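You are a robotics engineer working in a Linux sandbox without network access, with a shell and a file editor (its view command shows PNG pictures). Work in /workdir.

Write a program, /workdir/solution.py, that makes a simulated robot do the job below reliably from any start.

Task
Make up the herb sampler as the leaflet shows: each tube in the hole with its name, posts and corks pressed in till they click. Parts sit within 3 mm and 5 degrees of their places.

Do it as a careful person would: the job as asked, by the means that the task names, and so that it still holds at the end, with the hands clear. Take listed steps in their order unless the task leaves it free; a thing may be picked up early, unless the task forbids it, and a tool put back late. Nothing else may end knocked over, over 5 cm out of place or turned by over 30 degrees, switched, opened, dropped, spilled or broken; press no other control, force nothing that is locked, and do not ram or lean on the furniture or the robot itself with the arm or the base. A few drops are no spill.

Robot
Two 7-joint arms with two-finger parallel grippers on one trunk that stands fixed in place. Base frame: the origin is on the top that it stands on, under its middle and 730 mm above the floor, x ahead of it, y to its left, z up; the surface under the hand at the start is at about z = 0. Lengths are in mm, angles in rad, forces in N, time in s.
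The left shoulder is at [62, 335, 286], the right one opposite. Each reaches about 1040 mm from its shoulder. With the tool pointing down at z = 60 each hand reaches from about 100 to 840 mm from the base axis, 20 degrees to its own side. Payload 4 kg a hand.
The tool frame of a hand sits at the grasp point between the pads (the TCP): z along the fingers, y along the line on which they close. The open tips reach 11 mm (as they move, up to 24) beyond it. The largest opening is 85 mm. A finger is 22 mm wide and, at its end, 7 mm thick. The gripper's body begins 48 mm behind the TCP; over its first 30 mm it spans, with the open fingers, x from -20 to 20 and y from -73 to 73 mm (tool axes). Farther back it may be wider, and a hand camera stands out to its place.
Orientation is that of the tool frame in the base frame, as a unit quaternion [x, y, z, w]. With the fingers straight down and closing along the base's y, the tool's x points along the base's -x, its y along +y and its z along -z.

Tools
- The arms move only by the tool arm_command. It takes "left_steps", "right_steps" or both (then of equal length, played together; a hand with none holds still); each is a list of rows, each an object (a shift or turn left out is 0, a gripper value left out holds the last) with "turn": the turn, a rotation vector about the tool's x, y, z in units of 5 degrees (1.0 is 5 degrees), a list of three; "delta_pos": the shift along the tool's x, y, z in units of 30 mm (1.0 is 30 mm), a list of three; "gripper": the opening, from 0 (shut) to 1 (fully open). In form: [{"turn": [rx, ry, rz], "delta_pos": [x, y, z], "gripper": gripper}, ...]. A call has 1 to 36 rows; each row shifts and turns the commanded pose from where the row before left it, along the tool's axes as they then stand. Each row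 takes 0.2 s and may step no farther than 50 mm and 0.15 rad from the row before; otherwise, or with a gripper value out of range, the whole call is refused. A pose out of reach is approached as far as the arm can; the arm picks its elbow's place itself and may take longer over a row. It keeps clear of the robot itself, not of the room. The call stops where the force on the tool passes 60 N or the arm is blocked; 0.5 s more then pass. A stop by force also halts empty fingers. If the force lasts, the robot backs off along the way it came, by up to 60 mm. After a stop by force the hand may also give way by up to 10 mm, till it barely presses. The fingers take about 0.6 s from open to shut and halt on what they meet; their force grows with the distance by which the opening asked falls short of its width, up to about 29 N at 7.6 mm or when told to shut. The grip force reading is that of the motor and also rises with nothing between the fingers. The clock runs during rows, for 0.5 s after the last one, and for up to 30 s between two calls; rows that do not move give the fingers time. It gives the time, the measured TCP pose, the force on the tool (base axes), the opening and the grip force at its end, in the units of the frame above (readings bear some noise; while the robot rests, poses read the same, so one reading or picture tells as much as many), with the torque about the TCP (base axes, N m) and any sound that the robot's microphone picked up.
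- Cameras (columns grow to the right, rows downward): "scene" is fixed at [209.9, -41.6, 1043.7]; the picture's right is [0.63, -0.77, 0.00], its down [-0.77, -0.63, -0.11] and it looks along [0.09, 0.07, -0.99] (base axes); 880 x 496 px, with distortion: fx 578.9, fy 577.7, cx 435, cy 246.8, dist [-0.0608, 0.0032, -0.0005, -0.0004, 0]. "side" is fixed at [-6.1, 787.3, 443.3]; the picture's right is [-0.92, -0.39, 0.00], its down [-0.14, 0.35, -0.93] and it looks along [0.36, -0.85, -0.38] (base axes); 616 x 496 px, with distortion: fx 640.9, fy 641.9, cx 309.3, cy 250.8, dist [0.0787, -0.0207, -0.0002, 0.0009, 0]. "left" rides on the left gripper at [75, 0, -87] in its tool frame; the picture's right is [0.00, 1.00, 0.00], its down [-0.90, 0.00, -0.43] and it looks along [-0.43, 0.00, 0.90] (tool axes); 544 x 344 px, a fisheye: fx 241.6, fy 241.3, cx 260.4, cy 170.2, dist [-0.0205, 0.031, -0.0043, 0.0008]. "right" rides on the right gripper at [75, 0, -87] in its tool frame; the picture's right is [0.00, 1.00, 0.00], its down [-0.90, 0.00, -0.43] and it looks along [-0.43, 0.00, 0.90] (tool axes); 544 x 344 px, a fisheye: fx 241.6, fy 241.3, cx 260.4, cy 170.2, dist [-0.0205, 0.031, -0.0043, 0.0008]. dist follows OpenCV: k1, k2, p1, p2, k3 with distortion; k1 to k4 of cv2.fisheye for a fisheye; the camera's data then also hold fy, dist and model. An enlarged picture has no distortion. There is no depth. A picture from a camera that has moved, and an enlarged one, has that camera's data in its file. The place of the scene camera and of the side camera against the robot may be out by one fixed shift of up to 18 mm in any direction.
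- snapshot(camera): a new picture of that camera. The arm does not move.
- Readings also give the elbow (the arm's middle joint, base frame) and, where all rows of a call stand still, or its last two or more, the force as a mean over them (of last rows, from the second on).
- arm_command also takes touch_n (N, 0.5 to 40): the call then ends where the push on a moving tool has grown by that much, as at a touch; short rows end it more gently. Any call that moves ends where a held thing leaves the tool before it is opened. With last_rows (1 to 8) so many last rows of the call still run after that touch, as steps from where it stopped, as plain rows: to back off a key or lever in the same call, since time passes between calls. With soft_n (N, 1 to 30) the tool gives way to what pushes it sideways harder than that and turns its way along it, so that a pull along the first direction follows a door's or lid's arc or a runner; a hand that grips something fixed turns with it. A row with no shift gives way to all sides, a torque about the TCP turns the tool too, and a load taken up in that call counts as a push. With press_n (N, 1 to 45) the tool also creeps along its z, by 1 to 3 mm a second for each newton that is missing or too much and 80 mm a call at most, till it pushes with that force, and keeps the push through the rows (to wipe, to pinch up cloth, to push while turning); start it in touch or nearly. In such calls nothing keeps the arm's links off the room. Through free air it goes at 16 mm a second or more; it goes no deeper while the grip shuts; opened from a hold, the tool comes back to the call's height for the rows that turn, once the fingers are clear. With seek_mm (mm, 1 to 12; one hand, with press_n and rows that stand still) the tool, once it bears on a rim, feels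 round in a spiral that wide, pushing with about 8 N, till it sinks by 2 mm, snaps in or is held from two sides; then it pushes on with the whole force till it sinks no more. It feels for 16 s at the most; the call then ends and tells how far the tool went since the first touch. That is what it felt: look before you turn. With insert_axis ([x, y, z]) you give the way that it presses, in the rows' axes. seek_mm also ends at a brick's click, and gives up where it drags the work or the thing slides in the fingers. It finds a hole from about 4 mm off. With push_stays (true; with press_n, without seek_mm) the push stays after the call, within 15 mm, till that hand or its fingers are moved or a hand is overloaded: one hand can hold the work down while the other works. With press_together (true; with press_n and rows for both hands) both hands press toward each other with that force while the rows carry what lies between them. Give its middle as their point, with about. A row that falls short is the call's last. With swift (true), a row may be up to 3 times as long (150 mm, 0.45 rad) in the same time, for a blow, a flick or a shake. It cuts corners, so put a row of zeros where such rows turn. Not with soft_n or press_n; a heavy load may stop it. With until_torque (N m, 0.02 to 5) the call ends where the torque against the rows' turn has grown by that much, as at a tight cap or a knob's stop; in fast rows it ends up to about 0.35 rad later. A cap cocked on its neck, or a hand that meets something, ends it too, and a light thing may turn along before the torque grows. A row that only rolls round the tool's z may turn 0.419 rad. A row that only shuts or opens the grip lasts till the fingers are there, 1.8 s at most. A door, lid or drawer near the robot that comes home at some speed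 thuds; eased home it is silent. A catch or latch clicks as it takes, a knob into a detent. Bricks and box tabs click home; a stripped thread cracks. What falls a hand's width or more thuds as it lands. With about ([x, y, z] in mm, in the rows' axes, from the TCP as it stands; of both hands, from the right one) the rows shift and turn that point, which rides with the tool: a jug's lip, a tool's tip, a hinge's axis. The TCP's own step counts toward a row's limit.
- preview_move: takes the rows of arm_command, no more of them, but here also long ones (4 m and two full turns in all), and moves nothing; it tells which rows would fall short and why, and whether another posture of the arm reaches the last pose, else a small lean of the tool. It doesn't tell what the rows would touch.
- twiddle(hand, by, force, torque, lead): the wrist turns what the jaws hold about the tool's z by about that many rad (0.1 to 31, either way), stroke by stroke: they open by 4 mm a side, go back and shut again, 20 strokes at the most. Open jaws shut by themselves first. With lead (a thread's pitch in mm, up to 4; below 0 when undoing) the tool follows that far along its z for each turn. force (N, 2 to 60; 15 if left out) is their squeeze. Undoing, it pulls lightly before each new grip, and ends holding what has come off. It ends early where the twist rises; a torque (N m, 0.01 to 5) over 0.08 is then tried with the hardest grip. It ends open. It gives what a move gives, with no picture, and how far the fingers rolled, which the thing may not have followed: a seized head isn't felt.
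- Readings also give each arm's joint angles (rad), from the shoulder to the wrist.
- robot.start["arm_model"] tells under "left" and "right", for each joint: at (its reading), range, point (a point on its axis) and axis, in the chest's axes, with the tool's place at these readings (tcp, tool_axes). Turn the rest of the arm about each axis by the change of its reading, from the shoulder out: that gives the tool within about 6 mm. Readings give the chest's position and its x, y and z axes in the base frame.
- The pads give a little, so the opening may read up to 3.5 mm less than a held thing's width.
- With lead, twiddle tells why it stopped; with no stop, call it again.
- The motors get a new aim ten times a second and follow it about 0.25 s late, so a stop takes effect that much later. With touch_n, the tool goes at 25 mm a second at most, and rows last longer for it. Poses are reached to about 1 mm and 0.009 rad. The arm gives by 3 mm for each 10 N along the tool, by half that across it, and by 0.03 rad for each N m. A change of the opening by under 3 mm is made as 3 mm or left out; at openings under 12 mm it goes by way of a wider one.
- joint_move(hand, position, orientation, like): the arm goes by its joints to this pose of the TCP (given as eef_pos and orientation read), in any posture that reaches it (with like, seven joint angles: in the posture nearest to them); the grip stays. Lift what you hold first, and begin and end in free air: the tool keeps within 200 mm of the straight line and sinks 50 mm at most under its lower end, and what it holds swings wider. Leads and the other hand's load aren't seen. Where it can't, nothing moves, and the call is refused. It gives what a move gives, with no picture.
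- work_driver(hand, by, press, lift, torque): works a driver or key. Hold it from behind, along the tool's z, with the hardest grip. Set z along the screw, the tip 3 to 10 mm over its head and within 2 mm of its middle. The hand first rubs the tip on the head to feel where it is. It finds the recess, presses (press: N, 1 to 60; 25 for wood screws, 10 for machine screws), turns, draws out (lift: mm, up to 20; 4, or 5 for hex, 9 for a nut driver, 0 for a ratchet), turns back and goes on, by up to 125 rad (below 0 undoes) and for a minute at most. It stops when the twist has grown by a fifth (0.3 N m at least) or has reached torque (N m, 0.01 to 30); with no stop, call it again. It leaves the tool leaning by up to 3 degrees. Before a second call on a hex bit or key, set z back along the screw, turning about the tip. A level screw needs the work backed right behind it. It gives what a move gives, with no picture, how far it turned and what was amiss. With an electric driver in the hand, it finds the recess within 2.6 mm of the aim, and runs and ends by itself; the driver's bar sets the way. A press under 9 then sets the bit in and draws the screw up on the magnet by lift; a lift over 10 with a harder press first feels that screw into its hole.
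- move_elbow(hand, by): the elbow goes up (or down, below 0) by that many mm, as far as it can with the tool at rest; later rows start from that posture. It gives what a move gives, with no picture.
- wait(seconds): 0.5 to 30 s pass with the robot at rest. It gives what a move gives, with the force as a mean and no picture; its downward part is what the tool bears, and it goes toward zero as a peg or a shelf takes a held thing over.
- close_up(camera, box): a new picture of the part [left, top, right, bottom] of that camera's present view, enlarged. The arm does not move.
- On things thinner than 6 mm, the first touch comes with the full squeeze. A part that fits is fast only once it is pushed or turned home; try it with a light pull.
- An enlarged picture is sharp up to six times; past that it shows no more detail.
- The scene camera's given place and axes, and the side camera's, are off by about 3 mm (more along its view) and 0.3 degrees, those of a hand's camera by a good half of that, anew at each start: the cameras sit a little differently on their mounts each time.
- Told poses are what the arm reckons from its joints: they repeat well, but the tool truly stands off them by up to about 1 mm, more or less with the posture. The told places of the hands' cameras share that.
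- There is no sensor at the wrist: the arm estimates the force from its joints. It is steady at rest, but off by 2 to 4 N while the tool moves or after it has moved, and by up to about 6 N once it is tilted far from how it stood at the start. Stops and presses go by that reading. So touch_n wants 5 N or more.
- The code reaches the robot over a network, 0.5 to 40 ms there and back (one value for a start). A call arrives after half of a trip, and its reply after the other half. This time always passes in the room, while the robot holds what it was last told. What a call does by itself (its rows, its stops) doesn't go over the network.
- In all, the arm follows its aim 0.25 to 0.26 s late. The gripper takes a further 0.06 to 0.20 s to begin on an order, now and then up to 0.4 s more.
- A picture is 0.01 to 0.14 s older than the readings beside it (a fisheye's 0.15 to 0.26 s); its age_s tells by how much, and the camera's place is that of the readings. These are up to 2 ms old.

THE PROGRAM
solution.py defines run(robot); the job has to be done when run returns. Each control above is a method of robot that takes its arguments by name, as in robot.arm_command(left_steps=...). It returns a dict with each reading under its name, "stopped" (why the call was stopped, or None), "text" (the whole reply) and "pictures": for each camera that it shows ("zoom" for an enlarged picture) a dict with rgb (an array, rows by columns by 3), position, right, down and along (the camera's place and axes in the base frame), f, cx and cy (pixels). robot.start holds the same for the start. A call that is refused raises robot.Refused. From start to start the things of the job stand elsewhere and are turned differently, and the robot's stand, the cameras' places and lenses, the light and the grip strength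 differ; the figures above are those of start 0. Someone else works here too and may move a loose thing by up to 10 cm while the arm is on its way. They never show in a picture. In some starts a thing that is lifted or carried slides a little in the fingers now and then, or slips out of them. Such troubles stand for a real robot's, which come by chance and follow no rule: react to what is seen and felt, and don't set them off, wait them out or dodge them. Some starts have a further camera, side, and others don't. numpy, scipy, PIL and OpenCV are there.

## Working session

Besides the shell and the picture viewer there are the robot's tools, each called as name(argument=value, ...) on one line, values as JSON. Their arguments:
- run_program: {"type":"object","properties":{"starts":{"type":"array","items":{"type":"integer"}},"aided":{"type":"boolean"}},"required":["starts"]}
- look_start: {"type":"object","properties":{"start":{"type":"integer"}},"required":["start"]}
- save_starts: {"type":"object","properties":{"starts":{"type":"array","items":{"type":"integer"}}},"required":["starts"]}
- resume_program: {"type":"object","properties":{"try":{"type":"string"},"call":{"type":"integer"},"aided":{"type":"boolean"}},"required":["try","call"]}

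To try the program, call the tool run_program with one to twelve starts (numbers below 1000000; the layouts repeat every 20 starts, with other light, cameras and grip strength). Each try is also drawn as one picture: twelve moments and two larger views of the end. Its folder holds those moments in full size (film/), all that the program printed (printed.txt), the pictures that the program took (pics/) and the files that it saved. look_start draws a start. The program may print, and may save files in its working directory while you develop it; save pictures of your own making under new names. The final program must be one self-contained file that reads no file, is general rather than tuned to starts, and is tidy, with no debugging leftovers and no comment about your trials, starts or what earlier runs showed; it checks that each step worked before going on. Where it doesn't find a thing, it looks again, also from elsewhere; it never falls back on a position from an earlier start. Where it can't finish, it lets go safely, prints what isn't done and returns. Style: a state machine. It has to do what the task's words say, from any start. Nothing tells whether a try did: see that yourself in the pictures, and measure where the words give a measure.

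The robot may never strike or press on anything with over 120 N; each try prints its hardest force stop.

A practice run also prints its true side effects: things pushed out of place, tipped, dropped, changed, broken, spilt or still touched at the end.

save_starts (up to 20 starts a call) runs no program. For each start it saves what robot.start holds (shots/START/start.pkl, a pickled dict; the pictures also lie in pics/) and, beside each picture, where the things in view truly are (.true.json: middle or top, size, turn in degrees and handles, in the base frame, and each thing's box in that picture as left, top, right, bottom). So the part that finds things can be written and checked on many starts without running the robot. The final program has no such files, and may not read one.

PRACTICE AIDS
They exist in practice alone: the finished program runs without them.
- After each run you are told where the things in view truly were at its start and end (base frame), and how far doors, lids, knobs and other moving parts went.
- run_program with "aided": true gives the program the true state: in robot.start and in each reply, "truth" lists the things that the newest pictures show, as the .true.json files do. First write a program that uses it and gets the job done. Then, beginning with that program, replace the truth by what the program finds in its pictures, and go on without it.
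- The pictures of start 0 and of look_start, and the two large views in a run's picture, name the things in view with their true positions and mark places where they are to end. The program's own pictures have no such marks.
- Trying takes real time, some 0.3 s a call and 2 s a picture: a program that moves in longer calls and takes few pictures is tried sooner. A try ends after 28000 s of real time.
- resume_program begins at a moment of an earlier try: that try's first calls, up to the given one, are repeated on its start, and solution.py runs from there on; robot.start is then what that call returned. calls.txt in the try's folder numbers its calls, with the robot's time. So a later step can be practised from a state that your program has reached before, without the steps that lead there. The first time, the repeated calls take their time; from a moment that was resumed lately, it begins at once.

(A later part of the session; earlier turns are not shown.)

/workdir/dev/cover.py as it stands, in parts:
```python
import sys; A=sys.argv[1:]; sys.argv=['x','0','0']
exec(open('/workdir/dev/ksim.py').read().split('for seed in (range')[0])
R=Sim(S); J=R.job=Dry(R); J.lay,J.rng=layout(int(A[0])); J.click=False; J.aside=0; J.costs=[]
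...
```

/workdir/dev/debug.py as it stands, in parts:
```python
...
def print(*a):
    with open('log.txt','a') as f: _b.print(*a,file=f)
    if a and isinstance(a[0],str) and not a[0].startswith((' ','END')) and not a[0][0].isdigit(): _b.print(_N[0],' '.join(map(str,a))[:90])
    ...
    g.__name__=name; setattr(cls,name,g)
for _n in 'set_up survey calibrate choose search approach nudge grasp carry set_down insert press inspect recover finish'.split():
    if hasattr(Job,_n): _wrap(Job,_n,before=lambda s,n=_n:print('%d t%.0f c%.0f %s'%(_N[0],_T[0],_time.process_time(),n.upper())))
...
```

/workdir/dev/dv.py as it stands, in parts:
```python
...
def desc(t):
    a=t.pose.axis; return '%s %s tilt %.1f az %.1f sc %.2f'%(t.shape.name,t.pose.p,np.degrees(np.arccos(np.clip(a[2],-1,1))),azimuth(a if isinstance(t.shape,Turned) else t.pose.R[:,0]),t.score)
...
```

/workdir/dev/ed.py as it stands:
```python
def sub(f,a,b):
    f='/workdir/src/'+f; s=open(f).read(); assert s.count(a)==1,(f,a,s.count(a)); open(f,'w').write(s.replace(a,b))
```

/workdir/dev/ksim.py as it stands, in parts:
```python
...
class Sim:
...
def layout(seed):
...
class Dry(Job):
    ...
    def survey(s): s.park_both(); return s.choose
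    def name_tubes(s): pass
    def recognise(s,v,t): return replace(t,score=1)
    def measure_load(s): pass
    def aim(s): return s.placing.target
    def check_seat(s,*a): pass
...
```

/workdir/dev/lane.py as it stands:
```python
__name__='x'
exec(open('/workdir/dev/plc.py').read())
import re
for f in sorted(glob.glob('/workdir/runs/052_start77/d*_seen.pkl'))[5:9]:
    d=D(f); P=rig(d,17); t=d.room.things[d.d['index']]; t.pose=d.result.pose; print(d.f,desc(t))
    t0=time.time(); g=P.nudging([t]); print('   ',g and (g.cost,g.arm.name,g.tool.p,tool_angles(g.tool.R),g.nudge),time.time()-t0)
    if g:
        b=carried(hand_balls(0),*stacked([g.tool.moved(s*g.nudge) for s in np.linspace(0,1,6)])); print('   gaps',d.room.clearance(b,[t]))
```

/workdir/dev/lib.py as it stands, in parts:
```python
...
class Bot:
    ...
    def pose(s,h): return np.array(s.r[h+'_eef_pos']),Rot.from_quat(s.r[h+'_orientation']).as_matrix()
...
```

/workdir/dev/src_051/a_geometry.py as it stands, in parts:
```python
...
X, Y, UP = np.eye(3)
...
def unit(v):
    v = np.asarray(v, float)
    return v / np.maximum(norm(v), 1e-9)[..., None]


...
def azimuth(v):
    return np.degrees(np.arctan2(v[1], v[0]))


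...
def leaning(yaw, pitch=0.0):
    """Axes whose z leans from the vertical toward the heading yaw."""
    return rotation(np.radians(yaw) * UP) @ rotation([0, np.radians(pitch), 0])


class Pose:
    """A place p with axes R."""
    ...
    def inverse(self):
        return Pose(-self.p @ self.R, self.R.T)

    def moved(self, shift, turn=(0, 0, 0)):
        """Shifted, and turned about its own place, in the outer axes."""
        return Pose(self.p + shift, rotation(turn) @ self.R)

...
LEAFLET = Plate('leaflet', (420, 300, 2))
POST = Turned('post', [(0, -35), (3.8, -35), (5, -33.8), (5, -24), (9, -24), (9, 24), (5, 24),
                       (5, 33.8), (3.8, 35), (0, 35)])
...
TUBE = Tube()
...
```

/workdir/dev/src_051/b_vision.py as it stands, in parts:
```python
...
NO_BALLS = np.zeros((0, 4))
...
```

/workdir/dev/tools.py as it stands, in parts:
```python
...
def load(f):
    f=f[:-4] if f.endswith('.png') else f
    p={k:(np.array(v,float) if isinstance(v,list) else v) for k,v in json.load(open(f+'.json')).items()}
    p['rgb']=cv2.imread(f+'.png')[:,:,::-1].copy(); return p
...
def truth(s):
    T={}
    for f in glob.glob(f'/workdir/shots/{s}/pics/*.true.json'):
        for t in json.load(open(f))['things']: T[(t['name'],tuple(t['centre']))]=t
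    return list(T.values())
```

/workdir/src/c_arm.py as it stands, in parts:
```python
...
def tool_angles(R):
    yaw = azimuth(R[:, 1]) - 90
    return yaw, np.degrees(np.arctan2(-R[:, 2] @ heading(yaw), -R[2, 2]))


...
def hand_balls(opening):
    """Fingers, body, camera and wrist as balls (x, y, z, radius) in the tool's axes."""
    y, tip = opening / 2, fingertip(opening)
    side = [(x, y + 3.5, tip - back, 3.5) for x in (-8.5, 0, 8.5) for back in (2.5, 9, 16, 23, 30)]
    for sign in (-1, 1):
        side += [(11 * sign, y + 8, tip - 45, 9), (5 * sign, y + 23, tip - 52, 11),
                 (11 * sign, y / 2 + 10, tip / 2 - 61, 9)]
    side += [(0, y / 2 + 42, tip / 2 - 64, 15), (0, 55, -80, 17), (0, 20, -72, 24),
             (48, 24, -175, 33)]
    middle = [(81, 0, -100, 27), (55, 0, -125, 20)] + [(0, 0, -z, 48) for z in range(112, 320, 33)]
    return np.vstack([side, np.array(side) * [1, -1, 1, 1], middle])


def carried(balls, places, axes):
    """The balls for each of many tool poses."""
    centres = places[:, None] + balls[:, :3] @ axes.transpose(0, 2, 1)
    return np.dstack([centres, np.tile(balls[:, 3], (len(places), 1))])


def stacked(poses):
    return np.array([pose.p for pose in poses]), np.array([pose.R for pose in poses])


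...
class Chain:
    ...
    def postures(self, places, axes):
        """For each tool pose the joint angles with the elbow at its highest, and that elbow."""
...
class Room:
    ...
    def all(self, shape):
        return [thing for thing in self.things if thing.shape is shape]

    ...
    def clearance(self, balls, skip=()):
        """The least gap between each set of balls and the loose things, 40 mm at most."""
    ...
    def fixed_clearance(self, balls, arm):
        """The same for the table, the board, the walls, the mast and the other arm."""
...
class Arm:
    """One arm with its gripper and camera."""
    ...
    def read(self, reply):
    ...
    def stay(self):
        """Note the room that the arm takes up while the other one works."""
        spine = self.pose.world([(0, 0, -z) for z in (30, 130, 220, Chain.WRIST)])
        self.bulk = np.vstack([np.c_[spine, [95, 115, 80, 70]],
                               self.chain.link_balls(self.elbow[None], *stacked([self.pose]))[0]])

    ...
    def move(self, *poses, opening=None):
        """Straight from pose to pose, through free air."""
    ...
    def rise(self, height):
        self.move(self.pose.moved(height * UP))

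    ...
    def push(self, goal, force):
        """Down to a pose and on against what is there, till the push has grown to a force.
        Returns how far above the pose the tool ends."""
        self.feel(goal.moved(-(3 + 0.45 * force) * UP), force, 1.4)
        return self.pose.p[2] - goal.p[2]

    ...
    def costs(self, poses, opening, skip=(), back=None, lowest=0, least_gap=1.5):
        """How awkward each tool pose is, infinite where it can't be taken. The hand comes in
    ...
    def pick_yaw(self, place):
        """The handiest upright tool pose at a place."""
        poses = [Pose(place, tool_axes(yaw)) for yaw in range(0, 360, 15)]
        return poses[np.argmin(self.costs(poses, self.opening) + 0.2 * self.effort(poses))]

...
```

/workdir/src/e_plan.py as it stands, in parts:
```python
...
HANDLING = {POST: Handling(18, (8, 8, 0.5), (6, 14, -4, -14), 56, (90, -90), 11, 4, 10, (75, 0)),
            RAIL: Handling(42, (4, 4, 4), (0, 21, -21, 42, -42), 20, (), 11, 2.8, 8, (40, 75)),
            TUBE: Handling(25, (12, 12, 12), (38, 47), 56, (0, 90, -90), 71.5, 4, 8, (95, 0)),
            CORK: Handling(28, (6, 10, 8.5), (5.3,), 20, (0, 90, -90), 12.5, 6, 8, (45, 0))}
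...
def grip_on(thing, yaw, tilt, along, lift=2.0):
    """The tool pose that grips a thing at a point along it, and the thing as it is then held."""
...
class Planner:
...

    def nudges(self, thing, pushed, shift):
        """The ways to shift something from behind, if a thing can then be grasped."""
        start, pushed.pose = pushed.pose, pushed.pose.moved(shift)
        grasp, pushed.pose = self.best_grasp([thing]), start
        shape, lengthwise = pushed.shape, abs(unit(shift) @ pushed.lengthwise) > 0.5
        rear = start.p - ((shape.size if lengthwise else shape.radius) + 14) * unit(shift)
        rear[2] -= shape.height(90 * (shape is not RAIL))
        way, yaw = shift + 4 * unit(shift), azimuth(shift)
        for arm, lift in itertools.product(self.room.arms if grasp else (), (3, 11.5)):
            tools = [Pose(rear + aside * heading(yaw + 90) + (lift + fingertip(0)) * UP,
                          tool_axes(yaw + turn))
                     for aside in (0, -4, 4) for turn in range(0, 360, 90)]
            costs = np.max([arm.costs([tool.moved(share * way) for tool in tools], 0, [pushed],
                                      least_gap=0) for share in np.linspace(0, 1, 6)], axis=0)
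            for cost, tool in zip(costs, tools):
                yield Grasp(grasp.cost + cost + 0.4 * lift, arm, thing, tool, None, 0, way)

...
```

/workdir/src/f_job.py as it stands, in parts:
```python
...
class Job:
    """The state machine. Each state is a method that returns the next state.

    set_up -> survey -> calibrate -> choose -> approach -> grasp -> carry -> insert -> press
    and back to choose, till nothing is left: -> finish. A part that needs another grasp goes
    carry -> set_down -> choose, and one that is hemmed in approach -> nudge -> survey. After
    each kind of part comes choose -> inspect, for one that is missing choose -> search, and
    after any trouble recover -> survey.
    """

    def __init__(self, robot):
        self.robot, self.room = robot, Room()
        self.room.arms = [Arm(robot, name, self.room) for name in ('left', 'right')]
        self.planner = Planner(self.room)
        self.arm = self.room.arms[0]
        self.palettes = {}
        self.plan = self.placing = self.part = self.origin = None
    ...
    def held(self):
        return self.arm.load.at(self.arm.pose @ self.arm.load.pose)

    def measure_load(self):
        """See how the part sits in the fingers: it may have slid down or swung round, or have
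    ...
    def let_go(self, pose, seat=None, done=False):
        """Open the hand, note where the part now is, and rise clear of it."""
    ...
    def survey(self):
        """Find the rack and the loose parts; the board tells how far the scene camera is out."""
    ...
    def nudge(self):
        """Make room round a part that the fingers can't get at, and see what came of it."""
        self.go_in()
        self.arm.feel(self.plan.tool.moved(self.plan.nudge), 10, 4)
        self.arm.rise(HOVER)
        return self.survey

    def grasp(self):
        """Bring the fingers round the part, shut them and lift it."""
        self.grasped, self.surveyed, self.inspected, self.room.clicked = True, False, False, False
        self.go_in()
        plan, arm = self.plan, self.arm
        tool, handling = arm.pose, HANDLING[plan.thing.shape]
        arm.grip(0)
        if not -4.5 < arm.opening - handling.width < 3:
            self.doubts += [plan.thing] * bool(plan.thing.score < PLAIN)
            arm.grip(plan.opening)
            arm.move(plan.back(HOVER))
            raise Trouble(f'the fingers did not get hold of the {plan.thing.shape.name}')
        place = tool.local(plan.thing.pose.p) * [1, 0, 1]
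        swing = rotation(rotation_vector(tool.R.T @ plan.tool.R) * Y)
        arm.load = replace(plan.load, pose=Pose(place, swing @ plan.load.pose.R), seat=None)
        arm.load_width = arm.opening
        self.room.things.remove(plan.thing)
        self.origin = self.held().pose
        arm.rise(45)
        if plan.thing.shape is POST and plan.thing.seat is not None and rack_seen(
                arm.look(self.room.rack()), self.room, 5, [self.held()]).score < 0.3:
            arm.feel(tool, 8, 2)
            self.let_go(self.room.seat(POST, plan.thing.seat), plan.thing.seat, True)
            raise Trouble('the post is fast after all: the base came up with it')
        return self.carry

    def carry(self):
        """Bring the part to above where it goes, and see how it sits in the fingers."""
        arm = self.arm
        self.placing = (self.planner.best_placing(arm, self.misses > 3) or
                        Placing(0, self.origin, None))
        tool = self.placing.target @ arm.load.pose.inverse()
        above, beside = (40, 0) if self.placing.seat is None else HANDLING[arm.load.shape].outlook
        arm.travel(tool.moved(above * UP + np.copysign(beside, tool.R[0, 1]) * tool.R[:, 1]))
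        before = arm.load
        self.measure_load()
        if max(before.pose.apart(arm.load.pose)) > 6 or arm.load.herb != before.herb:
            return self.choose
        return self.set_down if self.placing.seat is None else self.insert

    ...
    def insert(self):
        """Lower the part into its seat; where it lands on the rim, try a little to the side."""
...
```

View /workdir/pics/a.png

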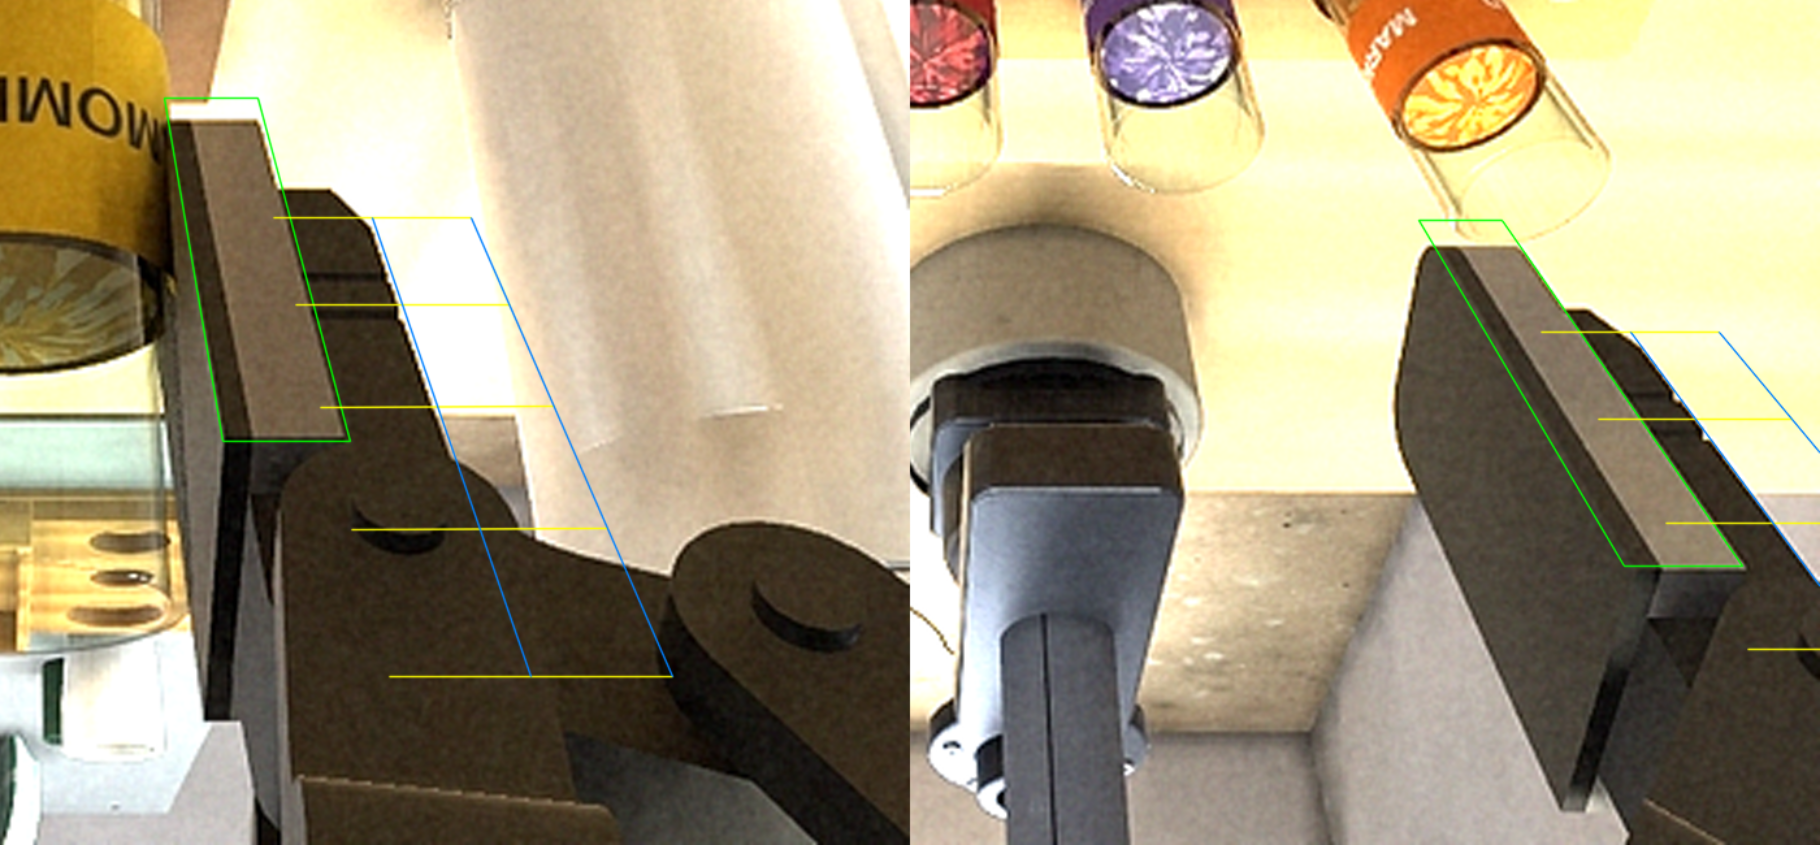

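```bash
cd /workdir && python3 - <<'E'
import sys; sys.path.insert(0,'dev')
from ed import sub
sub('c_arm.py','''    for sign in (-1, 1):
        side += [(11 * sign, y + 8''','''    for sign in (-1, 1):
        side += [(4 * sign, y + 10.5, tip - back, 3.5) for back in (11, 17, 24, 31)]
        side += [(11 * sign, y + 8''')
sub('e_plan.py','for aside in (0, -4, 4) for','for aside in (0, -5, 5) for')
sub('f_job.py','''        self.origin = self.held().pose
        arm.rise(45)
''','''        self.origin = self.held().pose
        if plan.thing.shape is TUBE and plan.thing.seat is not None:
            return self.straighten
        arm.rise(45)
''')
sub('f_job.py','''    def carry(self):
''','''    def straighten(self):
        """A tube that leans in the rack would lift the rail with it: set it upright first, and
        if the seat is its own, push it home from there."""
        arm, number, handling = self.arm, self.plan.thing.seat, HANDLING[TUBE]
        seat = Pose(self.room.seat(TUBE, number).p, leaning(tool_angles(arm.pose.R)[0]))
        upright = seat.moved((self.origin.p[2] - seat.p[2] + 2) * UP)
        arm.move(upright @ arm.load.pose.inverse())
        self.measure_load()
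        arm.move(upright @ arm.load.pose.inverse())
        if number == arm.load.herb and arm.push(seat @ arm.load.pose.inverse(),
                                                handling.push) < handling.slack:
            self.let_go(seat, number, True)
            return self.choose
        arm.rise(handling.sink)
        return self.carry

    def carry(self):
''')
sub('f_job.py','''    carry -> set_down -> choose, and one that is hemmed in approach -> nudge -> survey. After
    each kind of part comes choose -> inspect, for one that is missing choose -> search, and
    after any trouble recover -> survey.
''','''    carry -> set_down -> choose, one that is hemmed in approach -> nudge -> survey, and a tube
    that sits badly grasp -> straighten. After each kind of part comes choose -> inspect, for
    one that is missing choose -> search, and after any trouble recover -> survey.
''')
E
sed -i "s/approach nudge grasp carry/approach nudge grasp straighten carry/" dev/debug.py; dev/build.sh; timeout 570 dev/ks.sh 0 20; python3 dev/lane.py
```

```text
2142 solution.py
== 0 troubles 0 mir 0 aside 3 jm 1 t 484 cpu 34 maxcost 21 worst 40 left [380. 460. 260.] [60. -0.] [118. 347.
== 1 troubles 0 mir 0 aside 3 jm 2 t 538 cpu 42 maxcost 23 worst 12 left [ 397. -163.  330.] [-164.   38.] [12
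== 2 troubles 0 mir 0 aside 5 jm 1 t 508 cpu 39 maxcost 21 worst 40 left [380. 460. 260.] [60. -0.] [118. 347.
== 3 troubles 0 mir 0 aside 2 jm 1 t 416 cpu 28 maxcost 18 worst 39 left [439.  50.  79.] [60. 45.] [384. 319.
== 4 troubles 0 mir 0 aside 2 jm 1 t 507 cpu 37 maxcost 21 worst 40 left [380. 460. 260.] [60. -0.] [118. 347.
== 5 troubles 0 mir 0 aside 5 jm 1 t 542 cpu 44 maxcost 23 worst 33 right [417.  58.  36.] [-60.  52.] [ 429. 
== 6 troubles 0 mir 0 aside 3 jm 1 t 481 cpu 30 maxcost 21 worst 34 left [327. -45. 102.] [30. 52.] [369. 187.
== 7 troubles 0 mir 0 aside 3 jm 1 t 507 cpu 35 maxcost 21 worst 34 left [288. 153.  72.] [-195.  -52.] [384. 
== 8 troubles 0 mir 0 aside 4 jm 2 t 604 cpu 43 maxcost 28 worst 40 left [367. 423. 300.] [54.  0.] [ 80. 338.
== 9 troubles 0 mir 0 aside 3 jm 1 t 492 cpu 32 maxcost 23 worst 40 left [380. 460. 260.] [60. -0.] [118. 347.
== 10 troubles 0 mir 0 aside 3 jm 1 t 497 cpu 31 maxcost 22 worst 29 left [ 360. -194.   73.] [41. 52.] [365. 
choose: there is no way to grasp a post
Not done: 1 of 2 posts not in place.
== 11 troubles 8 mir 0 aside 1 jm 1 t 115 cpu 10 maxcost 29 worst 40 left [380. 460. 260.] [60. -0.] [118. 347
== 12 troubles 0 mir 0 aside 3 jm 1 t 491 cpu 31 maxcost 24 worst 34 right [ 439. -140.   79.] [-240.  -45.] [
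Not done: 1 of 2 posts not in place.
== 13 troubles 0 mir 0 aside 2 jm 1 t 1095 cpu 186 maxcost 21 worst 33 left [430. 348.  79.] [-240.  -45.] [37
== 14 troubles 0 mir 0 aside 1 jm 1 t 415 cpu 26 maxcost 21 worst 40 left [380. 460. 260.] [60. -0.] [118. 347
== 15 troubles 0 mir 0 aside 2 jm 1 t 500 cpu 38 maxcost 21 worst 33 left [334. -11. 102.] [15. 52.] [385. 185
== 16 troubles 0 mir 0 aside 6 jm 1 t 586 cpu 43 maxcost 28 worst 35 right [365. 121.  36.] [-60.  52.] [ 406.
== 17 troubles 0 mir 0 aside 2 jm 1 t 514 cpu 29 maxcost 21 worst 23 right [ 349. -137.   63.] [ 3. 38.] [ 358
== 18 troubles 0 mir 0 aside 1 jm 1 t 431 cpu 27 maxcost 20 worst 40 left [380. 460. 260.] [60. -0.] [118. 347
== 19 troubles 0 mir 0 aside 2 jm 1 t 478 cpu 26 maxcost 21 worst 33 left [288. 153.  62.] [-195.  -52.] [349.
052_start77/d014_seen.pkl post [260.33 126.42  18.92] tilt 90.0 az -89.9 sc 0.52
    (np.float64(33.61832005715857), 'right', array([265.43,  76.29,  36.91]), (np.float64(-179.88855226834326), np.float64(0.0)), array([-0.12, 64.  ,  0.  ])) 4.943011045455933
   gaps [0.4  0.41 0.43 0.45 0.47 0.48]
052_start77/d016_seen.pkl post [258.79 126.71  19.01] tilt 90.0 az -87.0 sc 0.53
    None 8.037720441818237
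052_start77/d035_seen.pkl post [260.68 126.62  18.93] tilt 90.0 az -90.4 sc 0.53
    None 5.51071834564209
052_start77/d037_seen.pkl post [260.47 126.58  18.96] tilt 90.0 az -90.2 sc 0.53
    None 5.007937431335449
```

```bash
cd /workdir && python3 - <<'E'
import sys; sys.path.insert(0,'dev')
from ed import sub
sub('e_plan.py','''else shape.radius) + 14) * unit(shift)''','''else shape.radius) + 18) * unit(shift)''')
sub('e_plan.py','''shift + 4 * unit(shift)''','''shift + 6 * unit(shift)''')
sub('e_plan.py','''                     for aside in (0, -5, 5) for turn in range(0, 360, 90)]
''','''                     for turn in range(0, 360, 90) for aside in (0, -7, 7)[:3 if turn % 180 else 1]]
''')
E
python3 - <<'E'
import re
s=open('/workdir/dev/ksim.py').read()
if 'def nudge' not in s:
    s=s.replace("    def name_tubes(s): pass\n","    def name_tubes(s): pass\n    def nudge(s):\n        t=s.plan.thing; print('  nudge',t.shape.name,t.pose.p.round(),s.plan.tool.p.round(),s.plan.nudge.round()); t.pose=t.pose.moved(s.plan.nudge-6*unit(s.plan.nudge)); return Job.nudge(s)\n")
open('/workdir/dev/ksim.py','w').write(s)
E
python3 dev/lane.py; python3 dev/ksim.py 11 12 v | grep -v glide | cut -c1-150 | head -20;  python3 dev/ksim.py 13 14 v | grep -v glide| cut -c1-150 | head -20; python3 - <<'E'
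exec(open('/workdir/dev/dv.py').read())
for t in truth(11):
    if 'post' in t['name'] or 'cork' in t['name'] or 'ra' in t['name'] or 'board' in t['name']: print(t['name'],np.round(t['centre']),t['yaw'])
im=cv2.imread(glob.glob('/workdir/shots/11/pics/*scene.png')[0]); cv2.imwrite('/workdir/pics/a.png',cv2.resize(im[60:440,200:700],None,fx=2.4,fy=2.4))
E
```

```text
052_start77/d014_seen.pkl post [260.33 126.42  18.92] tilt 90.0 az -89.9 sc 0.52
    (np.float64(32.67635917767278), 'right', array([267.44,  72.29,  36.91]), (np.float64(-179.88855226834326), np.float64(0.0)), array([-0.13, 66.  ,  0.  ])) 4.982296705245972
   gaps [2.39 2.41 2.43 2.45 2.46 2.48]
052_start77/d016_seen.pkl post [258.79 126.71  19.01] tilt 90.0 az -87.0 sc 0.53
    (np.float64(30.976442014735305), 'right', array([268.57,  73.01,  37.  ]), (np.float64(-177.04999500745134), np.float64(0.0)), array([-3.4 , 65.91,  0.  ])) 5.65099310874939
   gaps [3.53 2.92 2.32 1.71 1.11 0.5 ]
052_start77/d035_seen.pkl post [260.68 126.62  18.93] tilt 90.0 az -90.4 sc 0.53
    None 5.203777313232422
052_start77/d037_seen.pkl post [260.47 126.58  18.96] tilt 90.0 az -90.2 sc 0.53
    None 5.144992828369141
  grasp 10.4 left post [ 293. -323.   36.] [66. 52.]
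  grasp 28.7 right cork [ 461. -170.   34.] [-17.   0.]
choose: there is no way to grasp a post
choose: there is no way to grasp a post
choose: there is no way to grasp a post
choose: there is no way to grasp a post
choose: there is no way to grasp a post
choose: there is no way to grasp a post
choose: there is no way to grasp a post
choose: there is no way to grasp a post
Not done: 1 of 2 posts not in place.
Not done: 1 of 1 rails not in place.
Not done: 5 of 5 tubes not in place.
Not done: 5 of 5 corks not in place.
== 11 troubles 8 mir 0 aside 1 jm 1 t 115 cpu 10 maxcost 29 worst 40 left [380. 460. 260.] [60. -0.] [118. 347. 702.]
  grasp 21.2 right post [ 265. -323.   28.] [-181.  -15.]
  grasp 2.6 right post [ 480. -314.   28.] [90. 38.]
  grasp 20.2 left post [283. -21.  69.] [30. 38.]
  grasp 2.6 left post [409. 385.  37.] [-240.  -45.]
  nudge post [ 386. -132.   19.] [ 429. -166.   45.] [-25.  26.   0.]
  grasp 5.6 right post [ 369. -115.   38.] [-46.  38.]
  grasp 21.4 left post [274. 192.  67.] [-255.  -45.]
  grasp 2.6 left post [500. 404.  28.] [-90.  38.]
  grasp 1.7 left rail [404. 167.  34.] [-98.   0.]
  grasp 0.4 left tube [333. 351. 117.] [-165.  -15.]
  grasp 0.5 left tube [333. 289. 117.] [-195.  -15.]
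  grasp 1.3 left tube [263. 411. 117.] [-165.  -15.]
  grasp 1.4 left tube [263. 289. 117.] [-195.  -15.]
  grasp 1.5 left tube [263. 350. 117.] [-180.  -15.]
  grasp 0.6 left cork [339. -49.  45.] [-165.  -15.]
  grasp 0.5 right cork [ 450. -222.   45.] [-195.  -15.]
  grasp 0.7 right cork [ 306. -117.   45.] [-195.  -15.]
  grasp 1.3 right cork [ 329. -163.   45.] [-165.  -15.]
  grasp 9.8 right cork [ 336. -273.   27.] [-90. -45.]
  grasp 0.5 left cork [363.  87.  45.] [-225.  -15.]
rack rail [416.  19.  16.] 99.0
rack post [ 472. -268.    9.] -20.0
rack post [ 285. -340.   19.] 156.0
cork stopper [ 267. -253.   23.] 158.0
cork stopper [ 378. -390.   23.] 125.0
cork stopper [ 378. -318.   23.] -59.0
cork stopper [ 466. -171.   13.] -107.0
cork stopper [ 318. -394.   23.] 147.0
sampler board [330. -60.  19.] -90.0
rack base [270. -60.  21.] -90.0
```

View /workdir/pics/a.png

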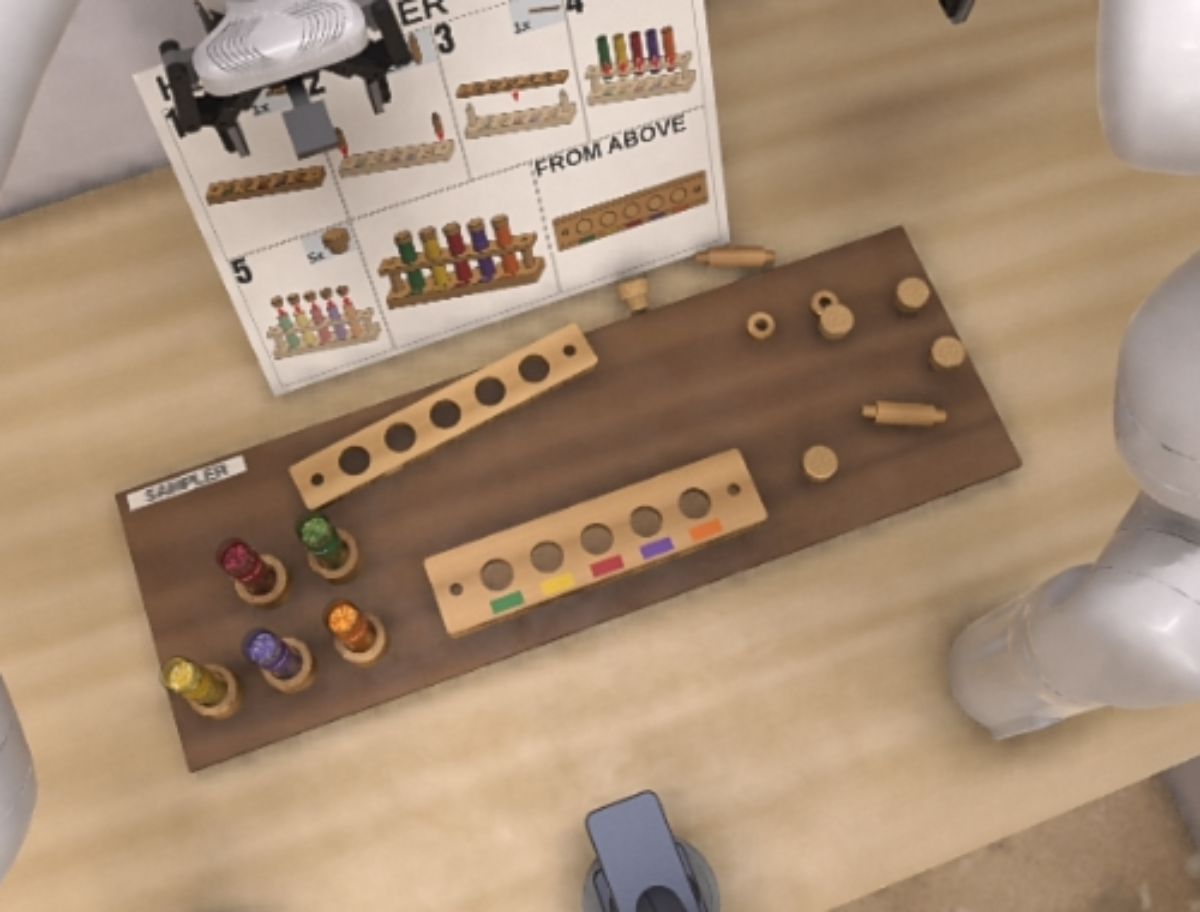

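```bash
cd /workdir && for f in runs/*start11/log.txt runs/*start111/log.txt runs/*start311/log.txt; do echo $f; grep -A4 -E 'plan .*post \[ 4[67]' $f | grep -E 'plan|feel' | cut -c1-140 | head -4; done; cat > dev/l11.py <<'E'
import sys; sys.argv=['x']; __name__='x'
exec(open('/workdir/dev/ksim.py').read())
room,_=layout(11); R=Sim(S); room.arms=[Arm(R,n,room) for n in('left','right')]
for a in room.arms:
    a.pose=a.pick_yaw(a.rest); j,e=a.chain.postures(*stacked([a.pose])); a.joints,a.elbow=j[0],e[0]; a.bulk=NO_BALLS
for a in room.arms: a.stay()
t=[p for p in room.all(POST) if p.pose.p[0]>450][0]; arm=room.arms[1]; yaw=azimuth(t.pose.axis); lf=room.all(LEAFLET)[0]; print(desc(t),desc(lf))
for y in (yaw,yaw+180):
  for gap in (14,7):
    print('yaw',round(y),'gap',gap); al=(-22,-14,-4,6,14,22)
    for tilt in (-45,-30,-15,0,15,30,38,45,52):
        row=[]
        for a in al:
            tool,load=grip_on(t,y,tilt,a)
            b=np.hstack([carried(hand_balls(18+gap),*stacked([tool@Pose(-k*UP)])) for k in (0,24,60)])
            row.append('%5.1f/%4.1f/%4.1f'%(room.clearance(b,[t])[0],room.fixed_clearance(b,arm)[0],min(99,arm.costs([tool],18+gap,[t],60)[0])))
        print('%4d'%tilt,' '.join(row))
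E
python3 dev/l11.py
```

```text
runs/*start11/log.txt
runs/029_start111/log.txt
    plan 7.9 right [ 468.8 -274.    26.9] (-113,45) open 25 post [ 471.7 -267.1    9. ] tilt 90.0 az -113 sc 0.55 herb None
    plan 7.4 right [ 469.3 -274.7   27. ] (-110,45) open 25 post [ 471.8 -267.7    9.1] tilt 90.0 az -110 sc 0.55 herb None
    feel 10N from [ -7.66 -21.98  22.85] to [ 0.24 -0.18  0.65] 
runs/031_start111/log.txt
    plan 21.9 right [ 465.9 -279.7   34.9] (-109,0) open 32 post [ 470.5 -266.5    9. ] tilt 90.0 az -109 sc 0.58 herb None
    plan 8.1 right [ 469.7 -273.    27.6] (-110,38) open 25 post [ 471.8 -267.4    8.7] tilt 90.0 az -110 sc 0.58 herb None
    plan 8.1 right [ 470.1 -272.9   27.6] (-110,38) open 25 post [ 472.1 -267.2    8.8] tilt 90.0 az -110 sc 0.58 herb None
    feel 10N from [ -6.98 -18.75  25.47] to [-0.18  0.25  0.57] 
runs/037_start311/log.txt
    plan 6.4 right [ 470.5 -282.    27.7] (-109,38) open 25 post [ 475.8 -266.9    8.9] tilt 90.0 az -109 sc 0.75 herb None
    plan 7.4 right [ 470.2 -273.6   27.4] (-110,38) open 25 post [ 472.3 -268.     8.6] tilt 90.0 az -110 sc 0.75 herb None
    feel 10N from [ -6.12 -19.11  24.65] to [0.18 0.29 0.65] 
post [ 472. -268.    9.] tilt 90.0 az 70.0 sc 0.00 leaflet [559. -60. 133.] tilt 62.0 az 90.0 sc 0.00
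yaw 70 gap 14
 -45   8.5/-7.4/99.0   6.7/-5.5/99.0   0.6/-2.8/99.0  -3.4/-0.2/99.0  -4.2/ 1.8/99.0  -4.3/ 2.5/99.0
 -30  14.5/-7.4/99.0   6.7/-6.3/99.0  -1.2/-2.9/99.0  -4.2/-0.1/99.0  -4.2/ 2.2/99.0  -4.1/ 2.6/99.0
 -15  14.0/-7.7/99.0   6.1/-7.0/99.0  -3.1/-3.6/99.0  -4.3/-0.2/99.0  -3.9/ 1.7/99.0  -7.7/ 2.3/99.0
   0  14.3/-8.2/99.0   6.4/-7.5/99.0  -3.1/-4.1/99.0  -7.4/-0.7/99.0 -10.1/ 0.4/99.0 -12.9/ 1.5/99.0
  15   4.6/-5.5/99.0  -1.5/-5.0/99.0  -9.8/-3.3/99.0 -13.3/-1.0/99.0 -15.7/ 1.7/99.0 -13.9/ 2.3/99.0
  30 -11.2/-5.6/99.0 -14.6/-3.1/99.0 -16.7/-1.9/99.0 -16.3/ 1.4/99.0 -16.0/ 2.6/99.0 -17.6/ 2.6/99.0
  38 -17.8/-6.0/99.0 -15.8/-3.3/99.0 -17.2/-1.6/99.0 -15.2/ 1.4/99.0 -17.7/ 2.7/99.0 -15.9/ 2.7/99.0
  45 -16.9/-6.4/99.0 -16.7/-3.7/99.0 -13.7/-1.1/99.0 -14.0/ 1.6/99.0 -16.4/ 2.6/99.0 -18.8/ 2.6/99.0
  52 -14.1/-6.8/99.0 -16.5/-4.1/99.0 -19.5/-0.7/99.0 -22.6/ 1.4/99.0 -25.0/ 2.5/99.0 -27.4/ 2.5/99.0
yaw 70 gap 7
 -45   8.5/-4.9/99.0   6.7/-3.2/99.0   3.2/-0.3/99.0  -1.8/ 1.5/99.0  -4.2/ 2.2/99.0  -4.4/ 2.2/99.0
 -30  14.6/-5.7/99.0   7.3/-3.0/99.0   1.5/-0.4/99.0  -2.5/ 1.8/99.0  -4.3/ 2.2/99.0  -4.0/ 2.2/99.0
 -15  13.9/-6.4/99.0   6.2/-3.7/99.0  -0.5/-0.4/99.0  -4.0/ 1.3/99.0  -4.5/ 1.8/99.0  -5.1/ 1.8/99.0
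   0  13.9/-7.0/99.0   6.0/-4.2/99.0  -2.5/-0.8/99.0  -4.9/-0.0/99.0  -9.0/ 1.3/99.0 -11.6/ 1.3/99.0
  15   4.6/-4.5/99.0  -1.5/-3.8/99.0  -8.7/-1.2/99.0 -11.9/ 1.8/99.0 -14.4/ 1.8/99.0 -15.2/ 1.8/99.0
  30 -11.2/-3.6/99.0 -13.7/-2.2/99.0 -16.7/ 1.2/99.0 -16.3/ 2.2/99.0 -16.0/ 2.2/99.0 -17.6/ 2.2/99.0
  38 -17.8/-2.9/99.0 -15.8/-2.0/99.0 -17.2/ 1.1/99.0 -15.2/ 2.2/99.0 -17.7/ 2.2/99.0 -15.9/ 2.2/99.0
  45 -16.9/-3.3/99.0 -16.7/-1.5/99.0 -14.0/ 1.2/99.0 -14.0/ 2.2/99.0 -16.4/ 2.2/99.0 -18.8/ 2.2/99.0
  52 -14.1/-3.7/99.0 -16.5/-1.0/99.0 -19.5/ 1.0/99.0 -22.6/ 2.2/99.0 -25.0/ 2.2/99.0 -27.4/ 2.2/99.0
yaw 250 gap 14
 -45 -32.6/ 2.6/99.0 -33.0/ 2.6/99.0 -33.8/ 0.9/99.0 -34.0/-1.3/99.0 -31.6/-3.7/99.0 -29.2/-6.4/99.0
 -30 -24.0/ 2.6/99.0 -21.6/ 2.6/99.0 -18.6/ 0.8/99.0 -16.1/-2.6/99.0 -14.6/-3.1/99.0 -11.2/-5.6/99.0
 -15 -13.9/ 2.3/99.0 -15.7/ 1.7/99.0 -12.7/-1.7/99.0  -8.3/-3.3/99.0  -1.5/-5.0/99.0   4.6/-5.5/99.0
   0 -12.9/ 1.5/99.0 -10.1/ 0.4/99.0  -6.0/-1.4/99.0  -1.2/-4.8/99.0   6.4/-7.5/99.0  14.3/-8.2/99.0
  15  -7.7/ 2.3/99.0  -3.9/ 1.7/99.0  -3.7/-0.8/99.0  -1.7/-4.3/99.0   6.1/-7.0/99.0  14.0/-7.7/99.0
  30  -4.1/ 2.6/99.0  -4.2/ 2.2/99.0  -3.6/-0.7/99.0  -0.3/-3.6/99.0   6.7/-6.3/99.0  14.5/-7.4/99.0
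  38  -4.4/ 2.7/99.0  -3.6/ 2.1/99.0  -3.0/-0.8/99.0   0.6/-3.2/99.0   7.4/-5.9/99.0  15.0/-7.3/99.0
  45  -4.3/ 2.5/99.0  -4.2/ 1.8/99.0  -2.8/-0.9/99.0   1.5/-2.8/99.0   8.0/-5.5/99.0  13.9/-7.4/99.0
  52  -4.3/ 2.0/99.0  -4.1/ 1.3/99.0  -2.7/-0.7/99.0   2.3/-3.5/99.0   8.8/-5.1/99.0   8.5/-7.5/99.0
yaw 250 gap 7
 -45 -32.6/ 2.2/99.0 -33.0/ 2.2/99.0 -33.8/ 2.2/99.0 -34.0/ 0.6/99.0 -31.6/-1.5/99.0 -29.2/-3.3/99.0
 -30 -24.0/ 2.2/99.0 -21.6/ 2.2/99.0 -18.6/ 2.2/99.0 -16.1/ 0.5/99.0 -13.7/-2.2/99.0 -11.2/-3.6/99.0
 -15 -15.2/ 1.8/99.0 -14.4/ 1.8/99.0 -11.3/ 1.6/99.0  -7.4/-1.9/99.0  -1.5/-3.8/99.0   4.6/-4.5/99.0
   0 -11.6/ 1.3/99.0  -9.0/ 1.3/99.0  -4.1/-0.2/99.0  -1.5/-1.5/99.0   6.0/-4.2/99.0  13.9/-7.0/99.0
  15  -5.1/ 1.8/99.0  -4.5/ 1.8/99.0  -3.4/ 1.2/99.0   0.1/-0.9/99.0   6.2/-3.7/99.0  13.9/-6.4/99.0
  30  -4.0/ 2.2/99.0  -4.3/ 2.2/99.0  -1.9/ 1.8/99.0   2.1/-1.0/99.0   7.3/-3.0/99.0  14.6/-5.7/99.0
  38  -3.8/ 2.2/99.0  -4.3/ 2.2/99.0  -1.1/ 1.7/99.0   3.0/-1.0/99.0   8.1/-2.6/99.0  15.2/-5.3/99.0
  45  -4.4/ 2.2/99.0  -4.2/ 2.2/99.0  -0.5/ 1.4/99.0   3.8/-0.9/99.0   8.8/-3.2/99.0  14.5/-4.9/99.0
  52  -4.4/ 2.2/99.0  -4.4/ 2.1/99.0  -1.4/ 1.0/99.0   4.6/-0.7/99.0   9.6/-3.5/99.0   9.1/-4.4/99.0grep: runs/*start11/log.txt: No such file or directory
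```

```bash
cd /workdir; ls; wc -l src/*.py; cat dev/l11.py; cat dev/ks.sh; cat dev/build.sh
```

```text
__pycache__
dev
mont.py
pics
runs
shots
solution.py
src
start0
tab.py
   291 src/a_geometry.py
   254 src/b_vision.py
   497 src/c_arm.py
   224 src/d_survey.py
   233 src/e_plan.py
   556 src/f_job.py
  2055 total
import sys; sys.argv=['x']; __name__='x'
exec(open('/workdir/dev/ksim.py').read())
room,_=layout(11); R=Sim(S); room.arms=[Arm(R,n,room) for n in('left','right')]
for a in room.arms:
    a.pose=a.pick_yaw(a.rest); j,e=a.chain.postures(*stacked([a.pose])); a.joints,a.elbow=j[0],e[0]; a.bulk=NO_BALLS
for a in room.arms: a.stay()
t=[p for p in room.all(POST) if p.pose.p[0]>450][0]; arm=room.arms[1]; yaw=azimuth(t.pose.axis); lf=room.all(LEAFLET)[0]; print(desc(t),desc(lf))
for y in (yaw,yaw+180):
  for gap in (14,7):
    print('yaw',round(y),'gap',gap); al=(-22,-14,-4,6,14,22)
    for tilt in (-45,-30,-15,0,15,30,38,45,52):
        row=[]
        for a in al:
            tool,load=grip_on(t,y,tilt,a)
            b=np.hstack([carried(hand_balls(18+gap),*stacked([tool@Pose(-k*UP)])) for k in (0,24,60)])
            row.append('%5.1f/%4.1f/%4.1f'%(room.clearance(b,[t])[0],room.fixed_clearance(b,arm)[0],min(99,arm.costs([tool],18+gap,[t],60)[0])))
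        print('%4d'%tilt,' '.join(row))
#!/bin/bash
cd /workdir; m=$(( ($1+$2)/2 )); python3 -u dev/ksim.py $1 $m > /tmp/k0.txt 2>&1 & python3 -u dev/ksim.py $m $2 > /tmp/k1.txt 2>&1; wait; cat /tmp/k0.txt /tmp/k1.txt | grep -v "Not done: [15] of [15] \(rail\|tube\|cork\)" | cut -c1-110 | uniq
#!/bin/bash
cd /workdir; if [ "$1" = final ]; then cat src/[a-z]_*.py > solution.py; else cat src/[a-z]_*.py dev/debug.py > solution.py; fi; python3 -m py_compile solution.py && (python3 -m pyflakes solution.py 2>/dev/null; wc -l solution.py)
```

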